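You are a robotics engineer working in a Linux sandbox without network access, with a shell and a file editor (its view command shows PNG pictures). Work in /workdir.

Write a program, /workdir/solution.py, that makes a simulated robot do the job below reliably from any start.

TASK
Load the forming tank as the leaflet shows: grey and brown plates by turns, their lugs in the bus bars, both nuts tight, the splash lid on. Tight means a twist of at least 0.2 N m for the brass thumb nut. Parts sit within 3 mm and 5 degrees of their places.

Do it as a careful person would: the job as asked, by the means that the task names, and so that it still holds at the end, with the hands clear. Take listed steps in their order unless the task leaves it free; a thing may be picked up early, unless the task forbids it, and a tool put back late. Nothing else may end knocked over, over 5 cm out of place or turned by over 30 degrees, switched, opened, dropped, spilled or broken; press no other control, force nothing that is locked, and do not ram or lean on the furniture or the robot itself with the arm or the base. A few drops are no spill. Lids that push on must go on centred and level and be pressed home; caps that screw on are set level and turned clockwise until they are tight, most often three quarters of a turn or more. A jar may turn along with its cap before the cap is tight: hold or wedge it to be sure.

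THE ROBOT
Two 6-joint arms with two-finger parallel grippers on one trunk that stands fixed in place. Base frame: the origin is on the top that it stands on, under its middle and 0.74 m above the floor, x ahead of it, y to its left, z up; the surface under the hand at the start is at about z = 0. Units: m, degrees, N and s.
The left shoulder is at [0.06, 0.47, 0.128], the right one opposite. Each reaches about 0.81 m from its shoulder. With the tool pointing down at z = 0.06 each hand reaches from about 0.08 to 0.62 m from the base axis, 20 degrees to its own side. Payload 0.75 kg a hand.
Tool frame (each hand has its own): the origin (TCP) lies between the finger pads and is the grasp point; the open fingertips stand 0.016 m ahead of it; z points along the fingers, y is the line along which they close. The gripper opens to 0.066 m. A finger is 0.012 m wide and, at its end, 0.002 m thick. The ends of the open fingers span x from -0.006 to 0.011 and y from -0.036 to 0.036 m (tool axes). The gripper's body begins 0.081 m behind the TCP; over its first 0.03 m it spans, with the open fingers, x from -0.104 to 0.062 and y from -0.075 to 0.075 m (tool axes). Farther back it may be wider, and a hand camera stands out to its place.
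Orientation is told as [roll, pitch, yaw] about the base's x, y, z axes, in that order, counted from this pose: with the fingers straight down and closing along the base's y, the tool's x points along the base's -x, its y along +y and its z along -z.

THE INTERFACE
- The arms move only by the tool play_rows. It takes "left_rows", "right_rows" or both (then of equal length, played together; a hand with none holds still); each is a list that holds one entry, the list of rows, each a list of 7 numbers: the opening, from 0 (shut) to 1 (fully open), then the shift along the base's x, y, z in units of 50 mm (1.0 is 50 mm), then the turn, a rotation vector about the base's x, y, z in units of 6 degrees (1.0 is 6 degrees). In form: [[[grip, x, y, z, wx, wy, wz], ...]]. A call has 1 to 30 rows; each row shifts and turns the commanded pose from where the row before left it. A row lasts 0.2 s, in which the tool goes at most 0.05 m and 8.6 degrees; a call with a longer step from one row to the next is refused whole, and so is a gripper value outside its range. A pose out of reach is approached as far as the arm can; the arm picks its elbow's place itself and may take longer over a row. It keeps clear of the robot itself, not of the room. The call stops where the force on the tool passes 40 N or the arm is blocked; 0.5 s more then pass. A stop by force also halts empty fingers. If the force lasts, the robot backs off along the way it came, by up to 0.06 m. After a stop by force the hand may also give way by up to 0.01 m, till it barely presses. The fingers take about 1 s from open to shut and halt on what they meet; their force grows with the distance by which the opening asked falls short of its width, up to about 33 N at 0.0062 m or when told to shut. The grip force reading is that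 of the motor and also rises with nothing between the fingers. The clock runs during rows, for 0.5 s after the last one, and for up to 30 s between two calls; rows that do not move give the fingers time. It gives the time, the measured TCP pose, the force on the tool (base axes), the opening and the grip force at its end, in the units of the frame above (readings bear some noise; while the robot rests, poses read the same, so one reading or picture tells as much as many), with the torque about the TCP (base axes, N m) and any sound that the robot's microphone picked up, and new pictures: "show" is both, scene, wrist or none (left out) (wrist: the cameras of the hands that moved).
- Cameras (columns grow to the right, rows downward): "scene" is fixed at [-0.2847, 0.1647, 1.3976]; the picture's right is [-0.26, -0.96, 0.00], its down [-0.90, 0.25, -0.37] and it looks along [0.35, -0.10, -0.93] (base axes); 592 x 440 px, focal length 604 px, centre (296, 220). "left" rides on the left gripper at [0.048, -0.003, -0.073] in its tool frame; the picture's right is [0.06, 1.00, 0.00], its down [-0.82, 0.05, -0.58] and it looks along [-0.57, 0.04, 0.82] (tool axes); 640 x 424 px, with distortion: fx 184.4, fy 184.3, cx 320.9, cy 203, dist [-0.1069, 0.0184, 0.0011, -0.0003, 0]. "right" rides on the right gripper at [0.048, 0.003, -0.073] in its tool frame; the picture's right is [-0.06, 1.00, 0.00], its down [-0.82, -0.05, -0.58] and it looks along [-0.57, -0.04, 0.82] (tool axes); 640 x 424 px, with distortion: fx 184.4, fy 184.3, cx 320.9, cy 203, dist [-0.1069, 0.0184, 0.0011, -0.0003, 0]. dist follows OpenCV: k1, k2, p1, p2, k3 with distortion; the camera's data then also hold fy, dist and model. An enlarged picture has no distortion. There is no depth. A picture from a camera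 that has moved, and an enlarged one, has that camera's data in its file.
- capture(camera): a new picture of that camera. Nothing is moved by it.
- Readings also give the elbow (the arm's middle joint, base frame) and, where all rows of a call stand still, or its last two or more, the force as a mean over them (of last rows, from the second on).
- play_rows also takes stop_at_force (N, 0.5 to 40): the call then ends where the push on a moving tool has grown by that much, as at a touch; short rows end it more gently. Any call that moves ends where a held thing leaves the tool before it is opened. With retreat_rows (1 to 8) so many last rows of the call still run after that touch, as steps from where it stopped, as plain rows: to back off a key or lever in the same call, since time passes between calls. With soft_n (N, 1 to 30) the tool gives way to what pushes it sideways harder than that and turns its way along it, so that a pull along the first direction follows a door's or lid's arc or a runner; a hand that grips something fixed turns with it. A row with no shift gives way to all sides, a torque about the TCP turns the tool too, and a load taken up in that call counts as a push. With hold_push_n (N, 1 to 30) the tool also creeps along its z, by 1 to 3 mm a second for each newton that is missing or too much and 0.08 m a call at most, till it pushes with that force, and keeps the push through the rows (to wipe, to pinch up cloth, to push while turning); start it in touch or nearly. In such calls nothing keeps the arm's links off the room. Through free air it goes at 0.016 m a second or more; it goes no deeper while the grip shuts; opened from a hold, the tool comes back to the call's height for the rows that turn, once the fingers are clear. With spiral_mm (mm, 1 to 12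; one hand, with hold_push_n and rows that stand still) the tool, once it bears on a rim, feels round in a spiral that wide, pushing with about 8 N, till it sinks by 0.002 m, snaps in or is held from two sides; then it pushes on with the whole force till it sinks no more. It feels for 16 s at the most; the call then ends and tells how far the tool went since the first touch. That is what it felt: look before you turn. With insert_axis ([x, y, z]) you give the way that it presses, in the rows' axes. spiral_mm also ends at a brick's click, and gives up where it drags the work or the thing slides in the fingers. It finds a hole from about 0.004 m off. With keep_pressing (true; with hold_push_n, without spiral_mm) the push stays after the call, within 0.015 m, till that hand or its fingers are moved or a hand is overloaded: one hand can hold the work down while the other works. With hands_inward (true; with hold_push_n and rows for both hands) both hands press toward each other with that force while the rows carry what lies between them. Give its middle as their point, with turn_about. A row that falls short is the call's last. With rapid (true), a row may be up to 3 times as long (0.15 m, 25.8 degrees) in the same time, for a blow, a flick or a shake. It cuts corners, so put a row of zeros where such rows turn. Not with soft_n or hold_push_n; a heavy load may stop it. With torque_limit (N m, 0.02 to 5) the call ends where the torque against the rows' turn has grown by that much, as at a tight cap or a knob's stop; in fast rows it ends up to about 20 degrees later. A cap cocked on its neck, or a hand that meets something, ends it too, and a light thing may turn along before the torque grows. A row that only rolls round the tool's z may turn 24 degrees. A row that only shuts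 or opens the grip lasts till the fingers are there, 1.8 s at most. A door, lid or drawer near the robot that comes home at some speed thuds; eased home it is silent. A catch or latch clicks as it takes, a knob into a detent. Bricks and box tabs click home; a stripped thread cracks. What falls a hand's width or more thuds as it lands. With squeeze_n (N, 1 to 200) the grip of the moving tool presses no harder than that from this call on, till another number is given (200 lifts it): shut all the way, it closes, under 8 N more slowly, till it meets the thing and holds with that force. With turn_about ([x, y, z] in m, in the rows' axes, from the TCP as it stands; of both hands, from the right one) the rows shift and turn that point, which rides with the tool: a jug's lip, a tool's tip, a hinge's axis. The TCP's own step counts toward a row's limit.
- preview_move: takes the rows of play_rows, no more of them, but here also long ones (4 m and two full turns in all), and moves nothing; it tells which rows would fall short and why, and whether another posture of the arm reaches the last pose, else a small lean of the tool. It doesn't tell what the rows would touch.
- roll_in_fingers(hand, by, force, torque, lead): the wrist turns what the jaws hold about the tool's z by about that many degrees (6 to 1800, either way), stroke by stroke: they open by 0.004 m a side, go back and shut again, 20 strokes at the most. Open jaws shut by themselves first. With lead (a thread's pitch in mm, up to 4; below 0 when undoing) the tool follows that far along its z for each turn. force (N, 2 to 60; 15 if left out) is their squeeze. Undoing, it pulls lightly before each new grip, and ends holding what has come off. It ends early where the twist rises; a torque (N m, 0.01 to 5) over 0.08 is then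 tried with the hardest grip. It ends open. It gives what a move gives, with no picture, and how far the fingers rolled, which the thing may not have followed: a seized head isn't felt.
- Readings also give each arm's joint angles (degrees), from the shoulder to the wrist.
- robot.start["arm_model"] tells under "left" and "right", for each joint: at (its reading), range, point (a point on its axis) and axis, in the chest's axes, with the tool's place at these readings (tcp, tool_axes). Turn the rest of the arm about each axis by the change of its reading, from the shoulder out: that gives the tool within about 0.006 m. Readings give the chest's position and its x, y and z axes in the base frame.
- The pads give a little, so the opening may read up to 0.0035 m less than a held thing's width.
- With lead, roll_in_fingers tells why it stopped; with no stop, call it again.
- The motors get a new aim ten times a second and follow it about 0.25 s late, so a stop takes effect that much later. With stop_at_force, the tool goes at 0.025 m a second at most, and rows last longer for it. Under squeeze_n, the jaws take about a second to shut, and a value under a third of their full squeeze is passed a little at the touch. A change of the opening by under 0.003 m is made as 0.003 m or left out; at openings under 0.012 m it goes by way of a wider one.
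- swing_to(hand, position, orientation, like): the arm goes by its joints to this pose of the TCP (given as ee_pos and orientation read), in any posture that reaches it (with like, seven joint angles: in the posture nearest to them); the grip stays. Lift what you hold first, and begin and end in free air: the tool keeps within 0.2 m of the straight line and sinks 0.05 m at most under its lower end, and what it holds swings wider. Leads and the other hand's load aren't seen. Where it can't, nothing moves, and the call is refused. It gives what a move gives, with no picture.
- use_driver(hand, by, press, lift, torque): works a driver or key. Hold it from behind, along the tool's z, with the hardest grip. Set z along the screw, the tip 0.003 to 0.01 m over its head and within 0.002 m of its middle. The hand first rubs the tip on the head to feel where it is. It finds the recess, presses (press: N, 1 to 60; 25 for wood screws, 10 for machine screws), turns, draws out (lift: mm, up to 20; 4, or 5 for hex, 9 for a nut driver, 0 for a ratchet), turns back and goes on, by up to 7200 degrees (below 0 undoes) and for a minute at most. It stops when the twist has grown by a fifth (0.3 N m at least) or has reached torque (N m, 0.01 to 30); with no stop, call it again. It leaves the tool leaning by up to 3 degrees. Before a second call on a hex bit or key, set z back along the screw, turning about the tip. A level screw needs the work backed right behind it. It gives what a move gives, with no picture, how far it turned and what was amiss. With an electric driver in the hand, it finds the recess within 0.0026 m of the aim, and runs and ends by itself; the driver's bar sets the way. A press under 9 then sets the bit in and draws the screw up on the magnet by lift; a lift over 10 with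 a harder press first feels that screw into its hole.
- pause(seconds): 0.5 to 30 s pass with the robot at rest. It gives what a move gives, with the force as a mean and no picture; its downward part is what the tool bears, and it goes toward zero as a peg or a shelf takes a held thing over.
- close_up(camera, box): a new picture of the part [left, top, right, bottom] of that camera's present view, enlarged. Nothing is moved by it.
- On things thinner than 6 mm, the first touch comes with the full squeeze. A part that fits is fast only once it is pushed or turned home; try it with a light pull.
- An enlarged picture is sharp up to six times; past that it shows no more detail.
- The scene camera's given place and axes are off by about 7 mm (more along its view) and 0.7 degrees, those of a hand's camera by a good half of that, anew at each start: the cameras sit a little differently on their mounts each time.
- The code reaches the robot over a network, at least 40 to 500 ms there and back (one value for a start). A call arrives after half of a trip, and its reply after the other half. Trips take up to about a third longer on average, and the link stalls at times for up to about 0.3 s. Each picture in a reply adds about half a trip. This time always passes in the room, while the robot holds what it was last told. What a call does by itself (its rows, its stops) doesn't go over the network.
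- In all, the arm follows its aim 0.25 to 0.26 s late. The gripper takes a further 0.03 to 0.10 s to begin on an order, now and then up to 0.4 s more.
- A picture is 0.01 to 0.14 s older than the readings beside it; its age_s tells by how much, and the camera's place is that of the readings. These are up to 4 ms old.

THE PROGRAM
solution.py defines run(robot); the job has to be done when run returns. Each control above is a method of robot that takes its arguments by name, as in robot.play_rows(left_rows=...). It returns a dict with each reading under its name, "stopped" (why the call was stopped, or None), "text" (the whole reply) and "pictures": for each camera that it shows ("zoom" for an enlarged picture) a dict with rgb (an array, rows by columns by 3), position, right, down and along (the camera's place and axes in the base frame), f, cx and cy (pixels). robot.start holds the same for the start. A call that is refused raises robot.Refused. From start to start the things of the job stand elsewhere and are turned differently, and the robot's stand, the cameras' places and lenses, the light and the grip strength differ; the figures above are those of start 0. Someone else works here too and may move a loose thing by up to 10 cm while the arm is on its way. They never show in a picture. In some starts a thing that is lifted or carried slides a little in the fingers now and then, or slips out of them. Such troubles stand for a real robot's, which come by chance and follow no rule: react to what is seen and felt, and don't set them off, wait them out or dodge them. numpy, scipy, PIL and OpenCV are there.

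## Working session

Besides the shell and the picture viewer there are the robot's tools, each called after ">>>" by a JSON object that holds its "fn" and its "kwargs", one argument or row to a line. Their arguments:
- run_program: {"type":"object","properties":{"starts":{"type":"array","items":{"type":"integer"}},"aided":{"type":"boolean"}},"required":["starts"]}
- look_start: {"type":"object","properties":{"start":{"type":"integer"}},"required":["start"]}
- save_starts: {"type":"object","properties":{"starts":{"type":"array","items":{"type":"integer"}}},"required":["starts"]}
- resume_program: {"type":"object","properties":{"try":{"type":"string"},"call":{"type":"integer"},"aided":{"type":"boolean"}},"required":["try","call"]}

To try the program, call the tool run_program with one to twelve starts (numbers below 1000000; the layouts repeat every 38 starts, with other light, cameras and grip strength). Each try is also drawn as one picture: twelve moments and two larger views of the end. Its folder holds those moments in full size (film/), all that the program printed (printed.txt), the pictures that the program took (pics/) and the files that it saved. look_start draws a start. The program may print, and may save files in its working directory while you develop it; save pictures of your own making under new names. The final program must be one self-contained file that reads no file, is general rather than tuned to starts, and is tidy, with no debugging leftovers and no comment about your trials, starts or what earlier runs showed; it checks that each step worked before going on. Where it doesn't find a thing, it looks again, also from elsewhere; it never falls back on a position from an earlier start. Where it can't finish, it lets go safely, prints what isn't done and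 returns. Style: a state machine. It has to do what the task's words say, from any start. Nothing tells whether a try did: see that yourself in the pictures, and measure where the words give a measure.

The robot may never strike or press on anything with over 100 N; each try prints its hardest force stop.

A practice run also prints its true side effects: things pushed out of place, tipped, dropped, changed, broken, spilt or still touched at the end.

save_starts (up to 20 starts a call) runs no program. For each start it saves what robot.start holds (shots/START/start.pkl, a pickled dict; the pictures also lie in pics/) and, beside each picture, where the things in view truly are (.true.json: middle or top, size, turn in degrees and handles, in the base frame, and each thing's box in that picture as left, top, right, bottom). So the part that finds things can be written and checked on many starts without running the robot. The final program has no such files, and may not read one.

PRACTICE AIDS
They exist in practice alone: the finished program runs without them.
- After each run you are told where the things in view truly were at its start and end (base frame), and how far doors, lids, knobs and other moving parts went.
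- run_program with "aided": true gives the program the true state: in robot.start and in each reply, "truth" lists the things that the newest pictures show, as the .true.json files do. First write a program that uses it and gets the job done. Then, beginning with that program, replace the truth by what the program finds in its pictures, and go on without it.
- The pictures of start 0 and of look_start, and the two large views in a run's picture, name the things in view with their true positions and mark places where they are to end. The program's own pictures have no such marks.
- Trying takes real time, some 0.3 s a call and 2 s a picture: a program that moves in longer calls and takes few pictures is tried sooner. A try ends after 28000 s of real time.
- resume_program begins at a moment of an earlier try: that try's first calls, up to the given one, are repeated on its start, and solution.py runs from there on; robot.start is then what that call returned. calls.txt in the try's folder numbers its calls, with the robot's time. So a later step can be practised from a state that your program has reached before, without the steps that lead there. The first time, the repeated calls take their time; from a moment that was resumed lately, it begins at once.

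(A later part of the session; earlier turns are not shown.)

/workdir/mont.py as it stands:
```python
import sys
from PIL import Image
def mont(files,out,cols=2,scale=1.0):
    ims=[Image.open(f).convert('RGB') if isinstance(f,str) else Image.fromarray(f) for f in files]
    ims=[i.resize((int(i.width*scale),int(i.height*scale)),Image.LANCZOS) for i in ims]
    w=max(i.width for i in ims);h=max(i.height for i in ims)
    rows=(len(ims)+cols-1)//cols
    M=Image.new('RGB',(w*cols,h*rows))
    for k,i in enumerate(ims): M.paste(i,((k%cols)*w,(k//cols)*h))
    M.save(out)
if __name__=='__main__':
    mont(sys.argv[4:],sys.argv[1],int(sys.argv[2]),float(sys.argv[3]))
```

```bash
cd /workdir && cat p3.py dev.py ml.py
```

```text
# ---------------------------------------------------------------- the job

class Trouble(Exception):
    """A step did not work."""


class Part:
    def __init__(self, name, shape, T=None):
        self.name, self.shape, self.T = name, shape, T
        self.place = None
        self.holder = self.in_hand = None

    def pose(self):
        return self.holder.tool @ self.in_hand if self.holder else self.T


def slot_pose(slot, colour):
    """Slots count from the left; grey lugs go to the blue side, brown ones to the red."""
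    return pose((0, (5 - slot) * SLOT_PITCH, TANK_FLOOR), turn(0 if colour == 'grey' else 180))


class Job:
    def __init__(self, robot):
        self.robot = robot
        self.calibration = Calibration()
        self.left, self.right = self.arms = [Arm(robot, name, self.calibration) for name in ('left', 'right')]
        self.parts = []

    # ------------------------------------------------------------ seeing

    def other(self, arm):
        return self.right if arm is self.left else self.left

    def scenery(self, without=None):
        resting = [p for p in self.parts if p.T is not None and not p.holder and p is not without]
        return sum((p.shape.at(p.T) for p in resting), FIXTURES)

    def hands(self):
        return sum((hand_shape(arm.width).at(arm.tool).grown(1 * MM) for arm in self.arms), Shape())

    def look(self, arm, points=None):
        """Take a picture, and correct the hand's pose by the fixtures in it."""
        view = arm.view(points)
        view.screen = sum((p.shape.at(p.pose()).grown(1.5 * MM) for p in self.parts if p.holder), self.hands())
        pivot = pose(arm.tool[:3, 3])
        doubt = self.calibration.doubt(arm.side, arm.q) + (1, 1, 1.5, .3, .3, .3)
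        fit = Fit([view], self.scenery(), pivot, doubt, inv(pivot))
        if fit.score > .4:
            arm.found_at(inv(fit.T) @ arm.tool, fit.spread)
            view.T = arm.tool @ arm.mount
        return view

    def measure(self, part, views, sigma, about=(0, 0, 0), shape=None):
        for view in views:
            view.screen = self.scenery(part) + self.hands()
        return Fit(views, shape or part.shape, part.pose() @ pose(about), sigma, inv(pose(about)))

    # ------------------------------------------------------------ states

    def find_tank(self):
        for arm in self.arms:
            above = hand_pose((.29, arm.side * .15, .3))
            arm.go(at_height(arm.tool, .33), at_height(above, .33), above)
        station = None
        for arm in self.arms:
            view = arm.view()
            arm.table = table_tint(view.rgb)
            fingers = Fit([view], finger_edges(arm.width), arm.tool, (3.5, 3.5, 3.5, .3, .3, .3))
            arm.mount = inv(fingers.T) @ view.T
            view.T = arm.tool @ arm.mount
            view.screen = self.hands()
            strength, tank = Plan(view, arm.table, PEDESTAL_TOP).tank()
            top = pose((0, 0, PEDESTAL_TOP))
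            fit = Fit([view], FIXTURES, tank @ top, (5, 5, 10, 3, 3, 2), inv(top), search=3000)
            if fit.score < .35:
                raise Trouble('the tank is not found')
            arm.found_at(inv(fit.T) @ arm.tool, fit.spread)

    def find_plates(self):
        for arm, (colour, (rack, slots)) in zip(self.arms, RACKS.items()):
            arm.go(hand_pose(apply(rack, (0, arm.side * .06, .19)), -90 * arm.side))
            plates = [Part(colour, PLATE, rack @ pose((0, (k - (slots - 1) / 2) * RACK_PITCH, RACK_FLOOR)))
                      for k in range(slots)]
            self.parts += plates
            view = self.look(arm, apply(rack, box(-50, 50, -90, 90, 0, 115) * MM))
            for plate in plates:
                plate.shape = PLATE_BODY
                plate.T = self.measure(plate, [view], (.7, 1, .5, 2, .5, .7)).T
            for plate in plates:
                ways = [plate.T, plate.T @ pose(R=turn(180))]
                view.screen = self.scenery() + self.hands()
                scores = [Fit([view], LUG, T, (.3, .3, .3, .3, .2, .2), search=0).score for T in ways]
                print(colour, np.round(scores, 2))
                plate.T, plate.shape = ways[int(np.argmax(scores))], PLATE

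    def watch_post(self, arm):
        return hand_pose((0, arm.side * .29, .2), -90 * arm.side)

    def stand_by(self, arm):
        post = self.watch_post(arm)
        if np.abs(gap(arm.tool, post) / Calibration.UNIT).max() > 20:
            arm.opening = FULL_OPENING
            arm.go(at_height(arm.tool, max(arm.tool[2, 3], .17)), post)

    def plate_way(self, goal, grasp, arm):
        """Hand poses over the tank's end posts, over the slot, and just above the slot."""
        over = at_height(goal, LUG_TOP + 8 * MM)
        gate = shifted(over, y=arm.side * 66 * MM - over[1, 3], z=STUD_TOP + 14 * MM - over[2, 3])
        return [T @ grasp for T in (gate, over, at_height(goal, TANK_RIM + 12 * MM))]

    def headroom(self, plate, T, grasp, opening):
        """How far above its pose T the plate must stay for the hand to keep clear of the things around."""
        around, hand = self.scenery(plate), hand_shape(opening)
        for lift in np.arange(0, 30, 2) * MM:
            if hand.at(shifted(T @ grasp, z=lift)).distance(around) > 1.5 * MM:
                break
        return lift

    def plate_grasp(self, plate, goal, arm):
        """The best hand pose, in the plate's frame, for taking it from where it stands to the goal."""
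        options = []
        for tilt in (0, 10, 20, 28, 36, 44):
            for ahead in (0, 6, 12, 18):
                hand = hand_pose((0, 0, 0), 0, -tilt)
                tip = goal[:3, 3] + (ahead * MM, 0, PLATE_HEIGHT - 16 * MM)
                grasp = inv(goal) @ shifted(hand, *(tip - apply(hand, FINGERTIP)))
                pick = plate.T @ grasp
                if not arm.reaches(pick, shifted(pick, z=.05), *self.plate_way(goal, grasp, arm)):
                    continue
                if pick[0, 2] < -.55 or self.headroom(plate, plate.T, grasp, 10 * MM):
                    continue
                short = self.headroom(plate, goal, grasp, 8 * MM)
                options.append((short / MM + .3 * tilt + .1 * ahead, grasp))
        return min(options, key=lambda o: o[0])[1] if options else None

    def take_plate(self, plate, grasp, arm):
        arm.opening = 16 * MM
        hover = shifted(plate.T @ grasp, z=48 * MM)
        high = max(hover[2, 3], .17)
        arm.go(at_height(arm.tool, max(high, min(arm.tool[2, 3], .2))), at_height(hover, high), hover)
        view = self.look(arm, apply(plate.T, box(-45, 45, -70, 70, 0, 105) * MM))
        plate.T = self.measure(plate, [view], (.7, 1, .5, 1.5, .5, .7)).T
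        upright = pose(apply(plate.T, (0, 0, 60 * MM)), turn(round(angles(plate.T[:3, :3])[0] / 180) * 180))
        pick = upright @ pose((0, 0, -60 * MM)) @ grasp
        arm.settle(shifted(pick, z=25 * MM), (2, 2, 6), FINGERTIP, 2)
        arm.go(pick, step=.012)
        arm.settle(pick, (1.5, 1.5, 2.5), FINGERTIP, 1.5)
        arm.grip(0)
        plate.in_hand = inv(arm.tool) @ plate.T
        plate.in_hand = self.pinched(plate.in_hand)
        plate.holder = arm

    @staticmethod
    def pinched(in_hand):
        """A part's pose in the hand once the fingers have drawn it flat into their middle."""
        normal = in_hand[:3, 1] * np.sign(in_hand[1, 1])
        tip = pose(FINGERTIP)
        T = tip @ twist(np.r_[0, 0, 0, np.degrees(np.cross(normal, (0, 1, 0)))]) @ inv(tip) @ in_hand
        return shifted(T, y=-T[1, 3])

    def line_up(self, part, goal, within, sigma, region, tilt=1.0):
        """Bring the held part to a pose by sight; its origin is to be within so many mm."""
        arm = part.holder
        for _ in range(6):
            views = [self.look(arm, region), self.look(self.other(arm), region)]
            fit = self.measure(part, views, sigma, apply(inv(part.in_hand), FINGERTIP))
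            part.in_hand = inv(arm.tool) @ fit.T
            miss = gap(fit.T, goal) / Calibration.UNIT
            print('miss', miss.round(1), np.round(fit.scores, 2), (fit.x / Calibration.UNIT).round(1))
            if (abs(miss[:3]) < within).all() and abs(miss[3:]).max() < tilt:
                return
            arm.settle(goal @ inv(part.in_hand), np.array(within) * .6, part.in_hand[:3, 3], tilt * .7)
        raise Trouble(f'the {part.name} cannot be lined up')

    def insert_plate(self, plate, goal):
        arm = plate.holder
        lifted = shifted(arm.tool, z=45 * MM)
        gate, over, near = self.plate_way(goal, inv(plate.in_hand), arm)
        arm.go(lifted, step=.015, touching=True)
        arm.go(at_height(lifted, gate[2, 3]), gate, over)
        region = apply(pose((0, goal[1, 3], 0)), box(-50, 50, -50, 50, 60, 200) * MM)
        arm.go(near, step=.012)
        self.line_up(plate, at_height(goal, TANK_RIM + 6 * MM), (1, 1.5, 3.5), (2, 1, 2.5, 2, 2.5, 1), region, 1.2)
        grasp = inv(plate.in_hand)
        arm.go(at_height(goal, TANK_RIM - 14 * MM) @ grasp, step=.005, touching=True)
        print('entered', gap(plate.pose(), goal) / Calibration.UNIT, arm.force)
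        end = shifted(goal, z=self.headroom(plate, goal, grasp, 8 * MM))
        arm.go(end @ grasp, step=.008, touching=True)
        print('down', gap(plate.pose(), goal) / Calibration.UNIT, gap(end, goal)[2], arm.force)
        arm.grip(8 * MM)
        plate.holder, plate.T = None, goal
        arm.go(shifted(arm.tool, z=70 * MM), step=.015)

    def load_plates(self):
        for colour, arm, slots in (('grey', self.left, (9, 7, 5, 3, 1)), ('brown', self.right, (2, 4, 6, 8))):
            for slot in slots:
                goal = slot_pose(slot, colour)
                plates = [p for p in self.parts if p.name == colour and p.place is None]
                plates.sort(key=lambda p: (p.T[0, 0] * goal[0, 0] < 0, abs(p.T[1, 3])))
                plate = plates[0]
                grasp = self.plate_grasp(plate, goal, arm)
                print(colour, slot, None if grasp is None else (angles((goal @ grasp)[:3, :3] @ DOWN).round(), grasp[:3, 3].round(3)))
                plate.place = slot
                if grasp is None:
                    continue
                self.stand_by(self.other(arm))
                self.take_plate(plate, grasp, arm)
                self.insert_plate(plate, goal)

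    def run(self):
        self.find_tank()
        self.find_plates()
        self.load_plates()
        for arm in self.arms:
            self.stand_by(arm)


def run(robot):
    Job(robot).run()
"""dev wrapper: logs calls, draws fits, replays"""
import pickle,os,sys,time,traceback,numpy as np,cv2,builtins
np.set_printoptions(precision=2,suppress=True,linewidth=200)
def draw(view,items):
    im=((view.rgb/255.)**.75*255).astype('uint8').copy()
    for (T,P,D),col in items:
        uv,n=view.trace(T,P,D)
        for p in uv[np.isfinite(uv).all(1)&(abs(uv)<5000).all(1)]: cv2.circle(im,tuple(np.round(p*16).astype(int)),9,col,-1,cv2.LINE_AA,4)
    return im
class Rec:
    def __init__(s,r,log=None):
        s.r=r;s.n=0;s.replay=log;s.t0=time.time();s.busy=0
        if log is None: s.start=r.start;s.Refused=r.Refused;s.f=open('log.pkl','wb');pickle.dump(s.pack(dict(r.start)),s.f)
        else: s.f=open(log,'rb');s.start=s.unpack(pickle.load(s.f));s.Refused=type('Refused',(Exception,),{})
        s.last=s.start;s.truth=s.start.get('truth')
    def pack(s,r):
        r=dict(r);r['pictures']={k:{**v,'rgb':cv2.imencode('.png',v['rgb'],[cv2.IMWRITE_PNG_COMPRESSION,1])[1]} for k,v in (r.get('pictures') or {}).items()};return r
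    def unpack(s,r):
        for v in r['pictures'].values(): v['rgb']=cv2.imdecode(v['rgb'],1)
        return r
    def __getattr__(s,name):
        if name.startswith('_'): raise AttributeError(name)
        def call(**k):
            s.n+=1;t=time.time()
            if s.replay:
                nm,_,r,_=pickle.load(s.f);r=s.unpack(r)
                if nm!=name: raise SystemExit(f'replay diverged at {s.n}: {nm} vs {name}')
            else:
                r=getattr(s.r,name)(**k);pickle.dump((name,k,s.pack(r),s.extra() if 'extra' in s.__dict__ else None),s.f);s.f.flush()
            s.busy+=time.time()-t
            if r.get('truth'): s.truth=r['truth']
            if r.get('t') is not None: s.last=r
            if r.get('stopped'): print('  STOPPED',name,r['stopped'])
            if 'sound' in r.get('text','') or name not in('play_rows','capture','close_up'): print('  TEXT',name,[l for l in r['text'].split('\n') if not l.startswith(('left_','right_','chest','t:','truth'))])
            return r
        return call
def wrap(G,body=None,out='.'):
    def run(robot,log=None):
        R=Rec(robot,log);os.makedirs(out+'/fits',exist_ok=True);Fit=G['Fit'];init=Fit.__init__;U=np.array([1e3]*3+[1]*3)
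        G['print']=lambda *a,**k:builtins.print('[%d %.0fs]'%(R.n,R.last['t']),*a,flush=True)
        fl=open(out+'/fits.txt','w')
        vi=G['View'].__init__
        def vinit(s,p): vi(s,p);s.n=R.n;s.items=[]
        G['View'].__init__=vinit
        def finit(s,views,shape,A,sigma,*a,**k):
            t=time.time();init(s,views,shape,A,sigma,*a,**k);who=sys._getframe(1).f_code.co_name+'<'+sys._getframe(2).f_code.co_name
            builtins.print(R.n,who,[v.n for v in views],np.round(s.scores,2),[len(o[1]) for o in s.outlines],'x',s.x*U,'sig',np.array(sigma,float),'left',s.spread,'%.1fs'%(time.time()-t),file=fl,flush=True)
            for v,P,D in s.outlines:
                v.items.append(((s.T,P,D,v.T),[(255,0,255),(0,255,0),(255,255,0),(0,255,255)][min(len(v.items),1+len(v.items)%3) if len(v.items) else 0]))
                T0=v.T;its=[((T0@G['inv'](Tv)@T,P,D),c) for (T,P,D,Tv),c in v.items]
                cv2.imwrite(out+'/fits/%04d.jpg'%v.n,draw(v,its)[...,::-1],[cv2.IMWRITE_JPEG_QUALITY,92])
        Fit.__init__=finit
        job=G['Job'](R);G['JOB']=job
        R.extra=lambda:{a.name:(a.aim.copy(),a.lead.copy(),a.bias.copy(),a.q.copy(),a.tool,sys._getframe(3).f_code.co_name,sys._getframe(4).f_code.co_name) for a in job.arms}
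        try:
            (body or G['Job'].run)(job)
        except Exception: traceback.print_exc(file=sys.stdout)
        builtins.print('real %.0f s, in calls %.0f s, cpu %.0f s, calls %d, cal'%(time.time()-R.t0,R.busy,time.process_time(),R.n),job.calibration.x)
    return run
if __name__=='__main__':
    d=sys.argv[1];G={'__name__':'sol'};exec(compile(open('main.py').read(),'main.py','exec'),G)
    os.makedirs('rp',exist_ok=True);wrap(G,None,'rp')(None,f'runs/{d}/log.pkl')
import sys,pickle;from main import *
np.set_printoptions(precision=2,suppress=True,linewidth=220)
def load(run):
    f=open(f'runs/{run}/log.pkl','rb');L=[pickle.load(f)]
    while 1:
        try:L.append(pickle.load(f))
        except EOFError:return L
if __name__=='__main__':
  L=load(sys.argv[1]);a,b=int(sys.argv[2]),int(sys.argv[3])
  for i,(name,k,r,ex) in enumerate(L[1:],1):
    if a<=i<=b and name=='play_rows':
        h='left' if 'left_rows' in k else 'right';s=1 if h=='left' else -1;aim,lead,bias,q0,tool,*who=ex[h];q=np.delete(r[h+'_joint angles'],2)
        f=lambda v:' '.join('%6.2f'%x for x in v)
        print('%3d'%i,h[0],'%2d'%len(k[h+'_rows'][0]),'%-9s'%who[1][:9],'q',' '.join('%6.1f'%x for x in q),'|lag',f(backward(s,aim)-q),'|lead',' '.join('%4.1f'%x for x in lead),'|',r[h+'_ee_pos'],[l for l in r['text'].split('\n') if not l.startswith(('left_','right_','chest','t:','truth'))] if len(sys.argv)>4 else '')
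```

View /workdir/start0/pics/000_scene.png

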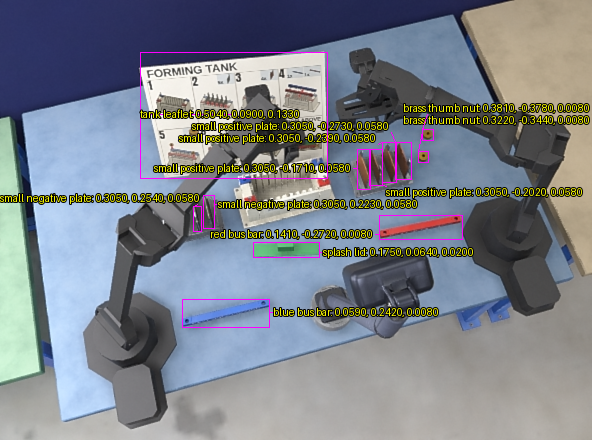

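```bash
cd /workdir && ls runs runs/010* | head -60; ls shots/0 shots/0/pics; cat shots/0/pics/*scene*.true.json | head -c 3000; ls v | head -80
```

```text
runs:
002_start1
004_start1
005_start1
006_start21
006_start26
006_start32
006_start6
006_start8
007_start2
008_start2
009_start0
009_start1
009_start2
009_start6
010_start0
010_start2

runs/010_start0:
calls.txt
film
film.png
fits
fits.txt
log.pkl
pics
printed.txt
solution.py

runs/010_start2:
calls.txt
film
film.png
fits
fits.txt
log.pkl
pics
printed.txt
solution.py
shots/0:
pics
start.pkl

shots/0/pics:
000_left.json
000_left.png
000_left.true.json
000_right.json
000_right.png
000_right.true.json
000_scene.json
000_scene.png
000_scene.true.json
{"time_s": 0.0, "things": [{"name": "small negative plate", "centre": [0.305, 0.356, 0.058], "size": [0.003, 0.076, 0.104], "yaw": -90.0, "tilt": 2, "foot_top_z": [0.006, 0.11]}, {"name": "small negative plate", "centre": [0.305, 0.325, 0.058], "size": [0.003, 0.076, 0.104], "yaw": 90.0, "tilt": 2, "foot_top_z": [0.006, 0.11]}, {"name": "small negative plate", "centre": [0.305, 0.288, 0.058], "size": [0.003, 0.076, 0.104], "yaw": -90.0, "tilt": 2, "foot_top_z": [0.006, 0.11]}, {"name": "small negative plate", "centre": [0.305, 0.254, 0.058], "size": [0.003, 0.076, 0.104], "yaw": 90.0, "tilt": 2, "foot_top_z": [0.006, 0.11], "box": [193, 206, 201, 231]}, {"name": "small negative plate", "centre": [0.305, 0.223, 0.058], "size": [0.003, 0.076, 0.104], "yaw": -90.0, "tilt": 2, "foot_top_z": [0.006, 0.11], "box": [203, 195, 214, 228]}, {"name": "small positive plate", "centre": [0.305, -0.171, 0.058], "size": [0.003, 0.076, 0.104], "yaw": -90.0, "tilt": 2, "foot_top_z": [0.006, 0.11], "box": [357, 149, 370, 189]}, {"name": "small positive plate", "centre": [0.305, -0.202, 0.058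], "size": [0.003, 0.076, 0.104], "yaw": 90.0, "tilt": 2, "foot_top_z": [0.006, 0.11], "box": [369, 149, 382, 185]}, {"name": "small positive plate", "centre": [0.305, -0.239, 0.058], "size": [0.003, 0.076, 0.104], "yaw": -90.0, "tilt": 2, "foot_top_z": [0.006, 0.11], "box": [382, 142, 396, 182]}, {"name": "small positive plate", "centre": [0.305, -0.273, 0.058], "size": [0.003, 0.076, 0.104], "yaw": 90.0, "tilt": 2, "foot_top_z": [0.006, 0.11], "box": [395, 142, 411, 179]}, {"name": "red bus bar", "centre": [0.141, -0.272, 0.008], "size": [0.206, 0.016, 0.016], "yaw": 86.0, "tilt": 0, "foot_top_z": [0.0, 0.016], "box": [379, 215, 462, 239]}, {"name": "blue bus bar", "centre": [0.059, 0.242, 0.008], "size": [0.206, 0.016, 0.016], "yaw": 88.0, "tilt": 0, "foot_top_z": [0.0, 0.016], "box": [182, 299, 269, 327]}, {"name": "splash lid", "centre": [0.175, 0.064, 0.02], "size": [0.162, 0.033, 0.04], "yaw": -103.0, "tilt": 0, "foot_top_z": [0.0, 0.04], "box": [253, 242, 319, 257]}, {"name": "brass thumb nut", "centre": [0.322, -0.344, 0.008], "size": [0.026, 0.026, 0.015], "yaw": 21.0, "tilt": 0, "foot_top_z": [0.0, 0.015], "box": [418, 151, 428, 162]}, {"name": "brass thumb nut", "centre": [0.381, -0.378, 0.008], "size": [0.026, 0.026, 0.015], "yaw": 169.0, "tilt": 0, "foot_top_z": [0.0, 0.015], "box": [422, 129, 433, 140]}, {"name": "tank leaflet", "centre": [0.504, 0.09, 0.133], "size": [0.42, 0.193, 0.265], "yaw": -100.0, "tilt": 0, "foot_top_z": [0.0, 0.265], "box": [140, 52, 327, 178]}]}a.png
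b.png
c.png
```

```bash
cd /workdir && ls runs/002_start1/pics runs/004_start1/pics runs/006_start8/pics | head -80; tail -30 runs/010_start2/printed.txt
```

```text
runs/002_start1/pics:
000_left.json
000_left.png
000_right.json
000_right.png
000_scene.json
000_scene.png

runs/004_start1/pics:
000_left.json
000_left.png
000_right.json
000_right.png
000_scene.json
000_scene.png
001_zoom.json
001_zoom.png
002_zoom.json
002_zoom.png
003_zoom.json
003_zoom.png
004_zoom.json
004_zoom.png
005_zoom.json
005_zoom.png
006_zoom.json
006_zoom.png
007_zoom.json
007_zoom.png
008_zoom.json
008_zoom.png
009_zoom.json
009_zoom.png
010_zoom.json
010_zoom.png
011_zoom.json
011_zoom.png

runs/006_start8/pics:
000_left.json
000_left.png
000_right.json
000_right.png
000_scene.json
000_scene.png
004_scene.json
004_scene.png
005_zoom.json
005_zoom.png
006_zoom.json
006_zoom.png
007_zoom.json
007_zoom.png
008_zoom.json
008_zoom.png
009_zoom.json
009_zoom.png
010_zoom.json
010_zoom.png
011_zoom.json
011_zoom.png
[103 145s] miss [0.5 3.3 4.8 2.2 0.2 0.9] [0.62 0.77] [0.  0.6 0.6 1.4 0.1 0.6]
[109 150s] miss [-3.   2.3 -0.6  1.   0.3  0.1] [0.52 0.85] [ 0.   0.3 -0.3  0.7 -0.1 -0. ]
[113 153s] miss [-0.1  1.  -0.1  0.5 -0.2  0.3] [0.52 0.83] [-0.2  0.2 -0.1  0.5 -0.3  0.2]
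[114 155s] entered [ 0.22 -2.02 82.22 -1.51 -0.78 -0.24] [-2.1  3.7 11.6]
  STOPPED play_rows stopped in row 7 (left hand): the force on the tool passed its limit at 43 N (the readings are from after the stop); the commanded pose is now the measured one
[115 157s] down [-0.28 -7.19 78.57 -3.87 -1.99 -2.5 ] 0.014 [-1.5  2.2  4.5]
[117 160s] brown 2 (array([  0., -10.,   0.]), array([-0.  ,  0.  ,  0.08]))
[130 183s] miss [-0.4  1.5  6.8  0.5 -0.7 -0.1] [0.72 0.5 ] [-1.  -0.  -1.7 -0.   1.2  0.1]
[136 188s] miss [-1.6  0.7  1.1  0.4  0.3  0.1] [0.76 0.51] [ 0.5 -0.1  0.2 -0.  -0.2  0.1]
[142 193s] miss [ 1.1  1.5 -1.3  0.3 -0.3 -0.5] [0.75 0.54] [ 0.2  0.3 -0.4 -0.1 -0.3 -0.5]
[148 198s] miss [-0.1 -0.7  1.6 -0.2 -0.  -0. ] [0.77 0.53] [ 0.  -0.1  0.2  0.2  0.1  0.1]
[149 201s] entered [ 0.14  0.63 70.04  0.31  0.06 -0.02] [ 4.5 14.9  1.8]
[150 203s] down [ 1.95  0.73  8.11  0.55 -0.38 -0.09] 0.002 [0.7 5.  6.8]
[152 206s] brown 4 (array([0., 0., 0.]), array([-0.  ,  0.  ,  0.08]))
[162 221s] miss [ 1.   1.1  1.8  0.8  0.4 -0.7] [0.66 0.53] [-0.1  0.1 -0.4 -0.1 -0.4 -0.3]
[168 226s] miss [ 0.2  0.4 -1.   0.  -0.1 -0.4] [0.7  0.55] [-0.   0.1 -0.2 -0.   0.  -0.1]
[169 228s] entered [-0.12  0.05 67.92  0.29  0.26 -0.3 ] [ 5.3 12.   0.5]
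[170 231s] down [ 0.09  1.51  5.93  0.7  -0.03 -0.25] 0.004 [0.9 2.8 2.5]
[172 234s] brown 6 (array([0., 0., 0.]), array([-0.  ,  0.  ,  0.08]))
[185 256s] miss [ 1.   2.7  6.4  1.7  0.7 -1.1] [0.62 0.61] [-0.5 -0.  -4.3 -0.1 -0.3 -0.3]
[191 261s] miss [-0.8 -0.3  0.3  0.2  0.1 -0. ] [0.71 0.57] [-0.9  0.1 -0.5 -0.   0.2  0.3]
[192 264s] entered [ 1.37  0.9  70.33  0.21 -0.19  0.3 ] [0.5 0.8 2.3]
[193 266s] down [ 1.33  0.65  0.81  0.23 -0.4   0.21] 0.0 [-0.7 -1.2  0.3]
[195 269s] brown 8 (array([0., 0., 0.]), array([-0.  ,  0.  ,  0.08]))
[207 291s] miss [ 0.9 -0.2 -0.3  1.4  0.8 -0.6] [0.63 0.57] [-1.2  0.1 -2.6 -0.  -0.2 -0.3]
[213 296s] miss [-0.1 -1.5 -0.  -0.3  0.1 -0.1] [0.56 0.62] [ 0.5 -0.1  0.  -0.  -0.1 -0. ]
[216 298s] miss [ 0.8 -0.2 -0.2  0.1  0.1 -0.2] [0.61 0.57] [-0.4  0.1 -0.2 -0.1  0.  -0. ]
[217 301s] entered [ 0.99  1.08 70.61  0.2  -0.36 -0.02] [1.3 1.1 2.6]
[218 303s] down [-0.12  1.06  0.63  0.58 -0.5  -0.03] 0.0 [0.3 1.3 1.7]
real 517 s, in calls 486 s, cpu 30 s, calls 221, cal [257.6  -19.66  -0.07   0.22  -0.45   0.46  -0.14  -0.01   1.71  -1.    -0.29  -0.01   2.6    1.03   4.56]
```

View /workdir/runs/010_start2/film.png

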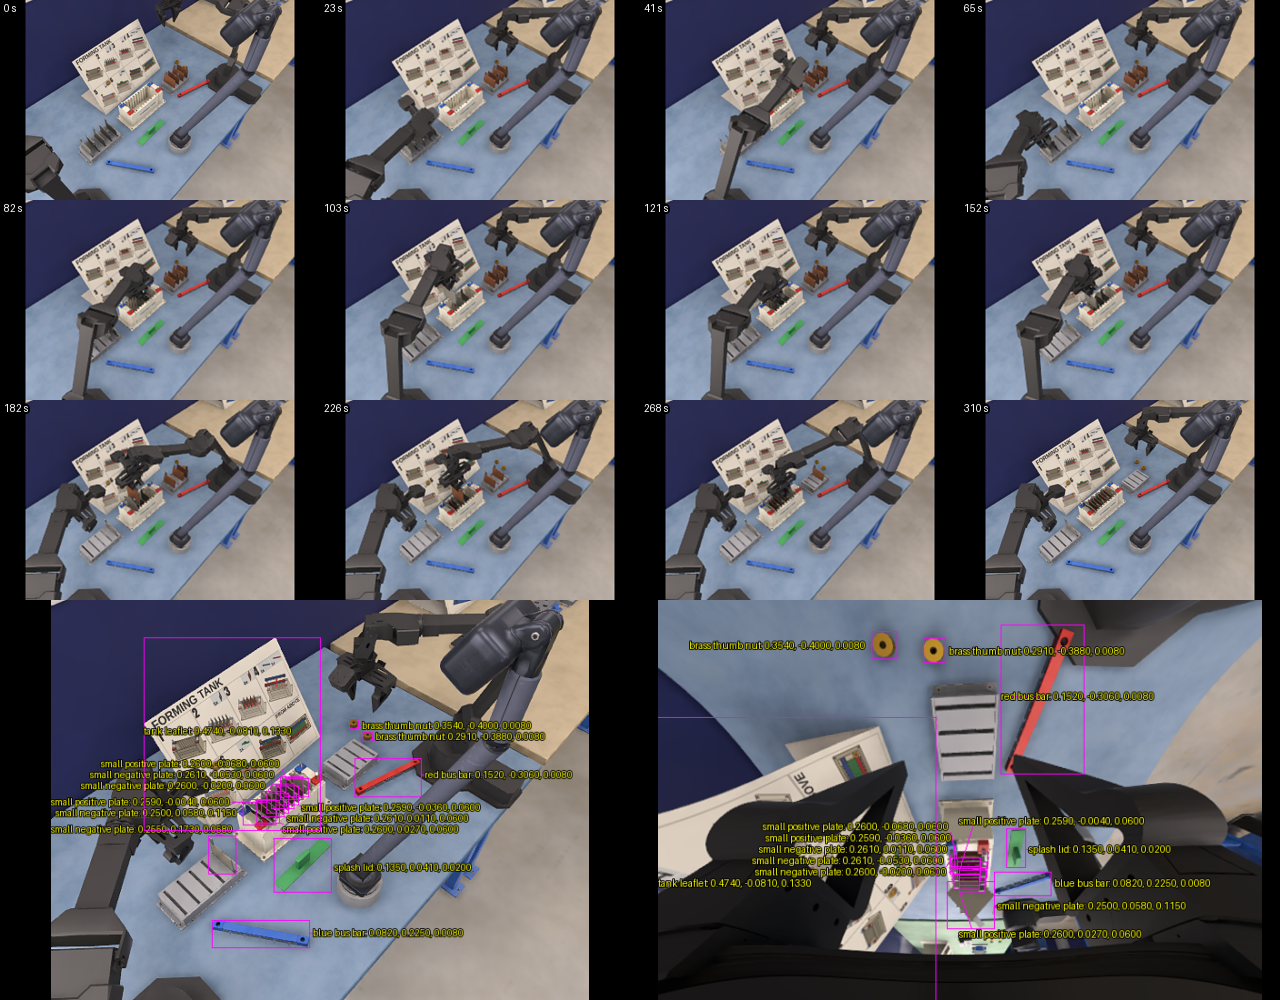

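```bash
cd /workdir && python3 mont.py v/a.png 3 0.7 runs/004_start1/pics/00[1-6]_zoom.png
```

```text
(no output)
```

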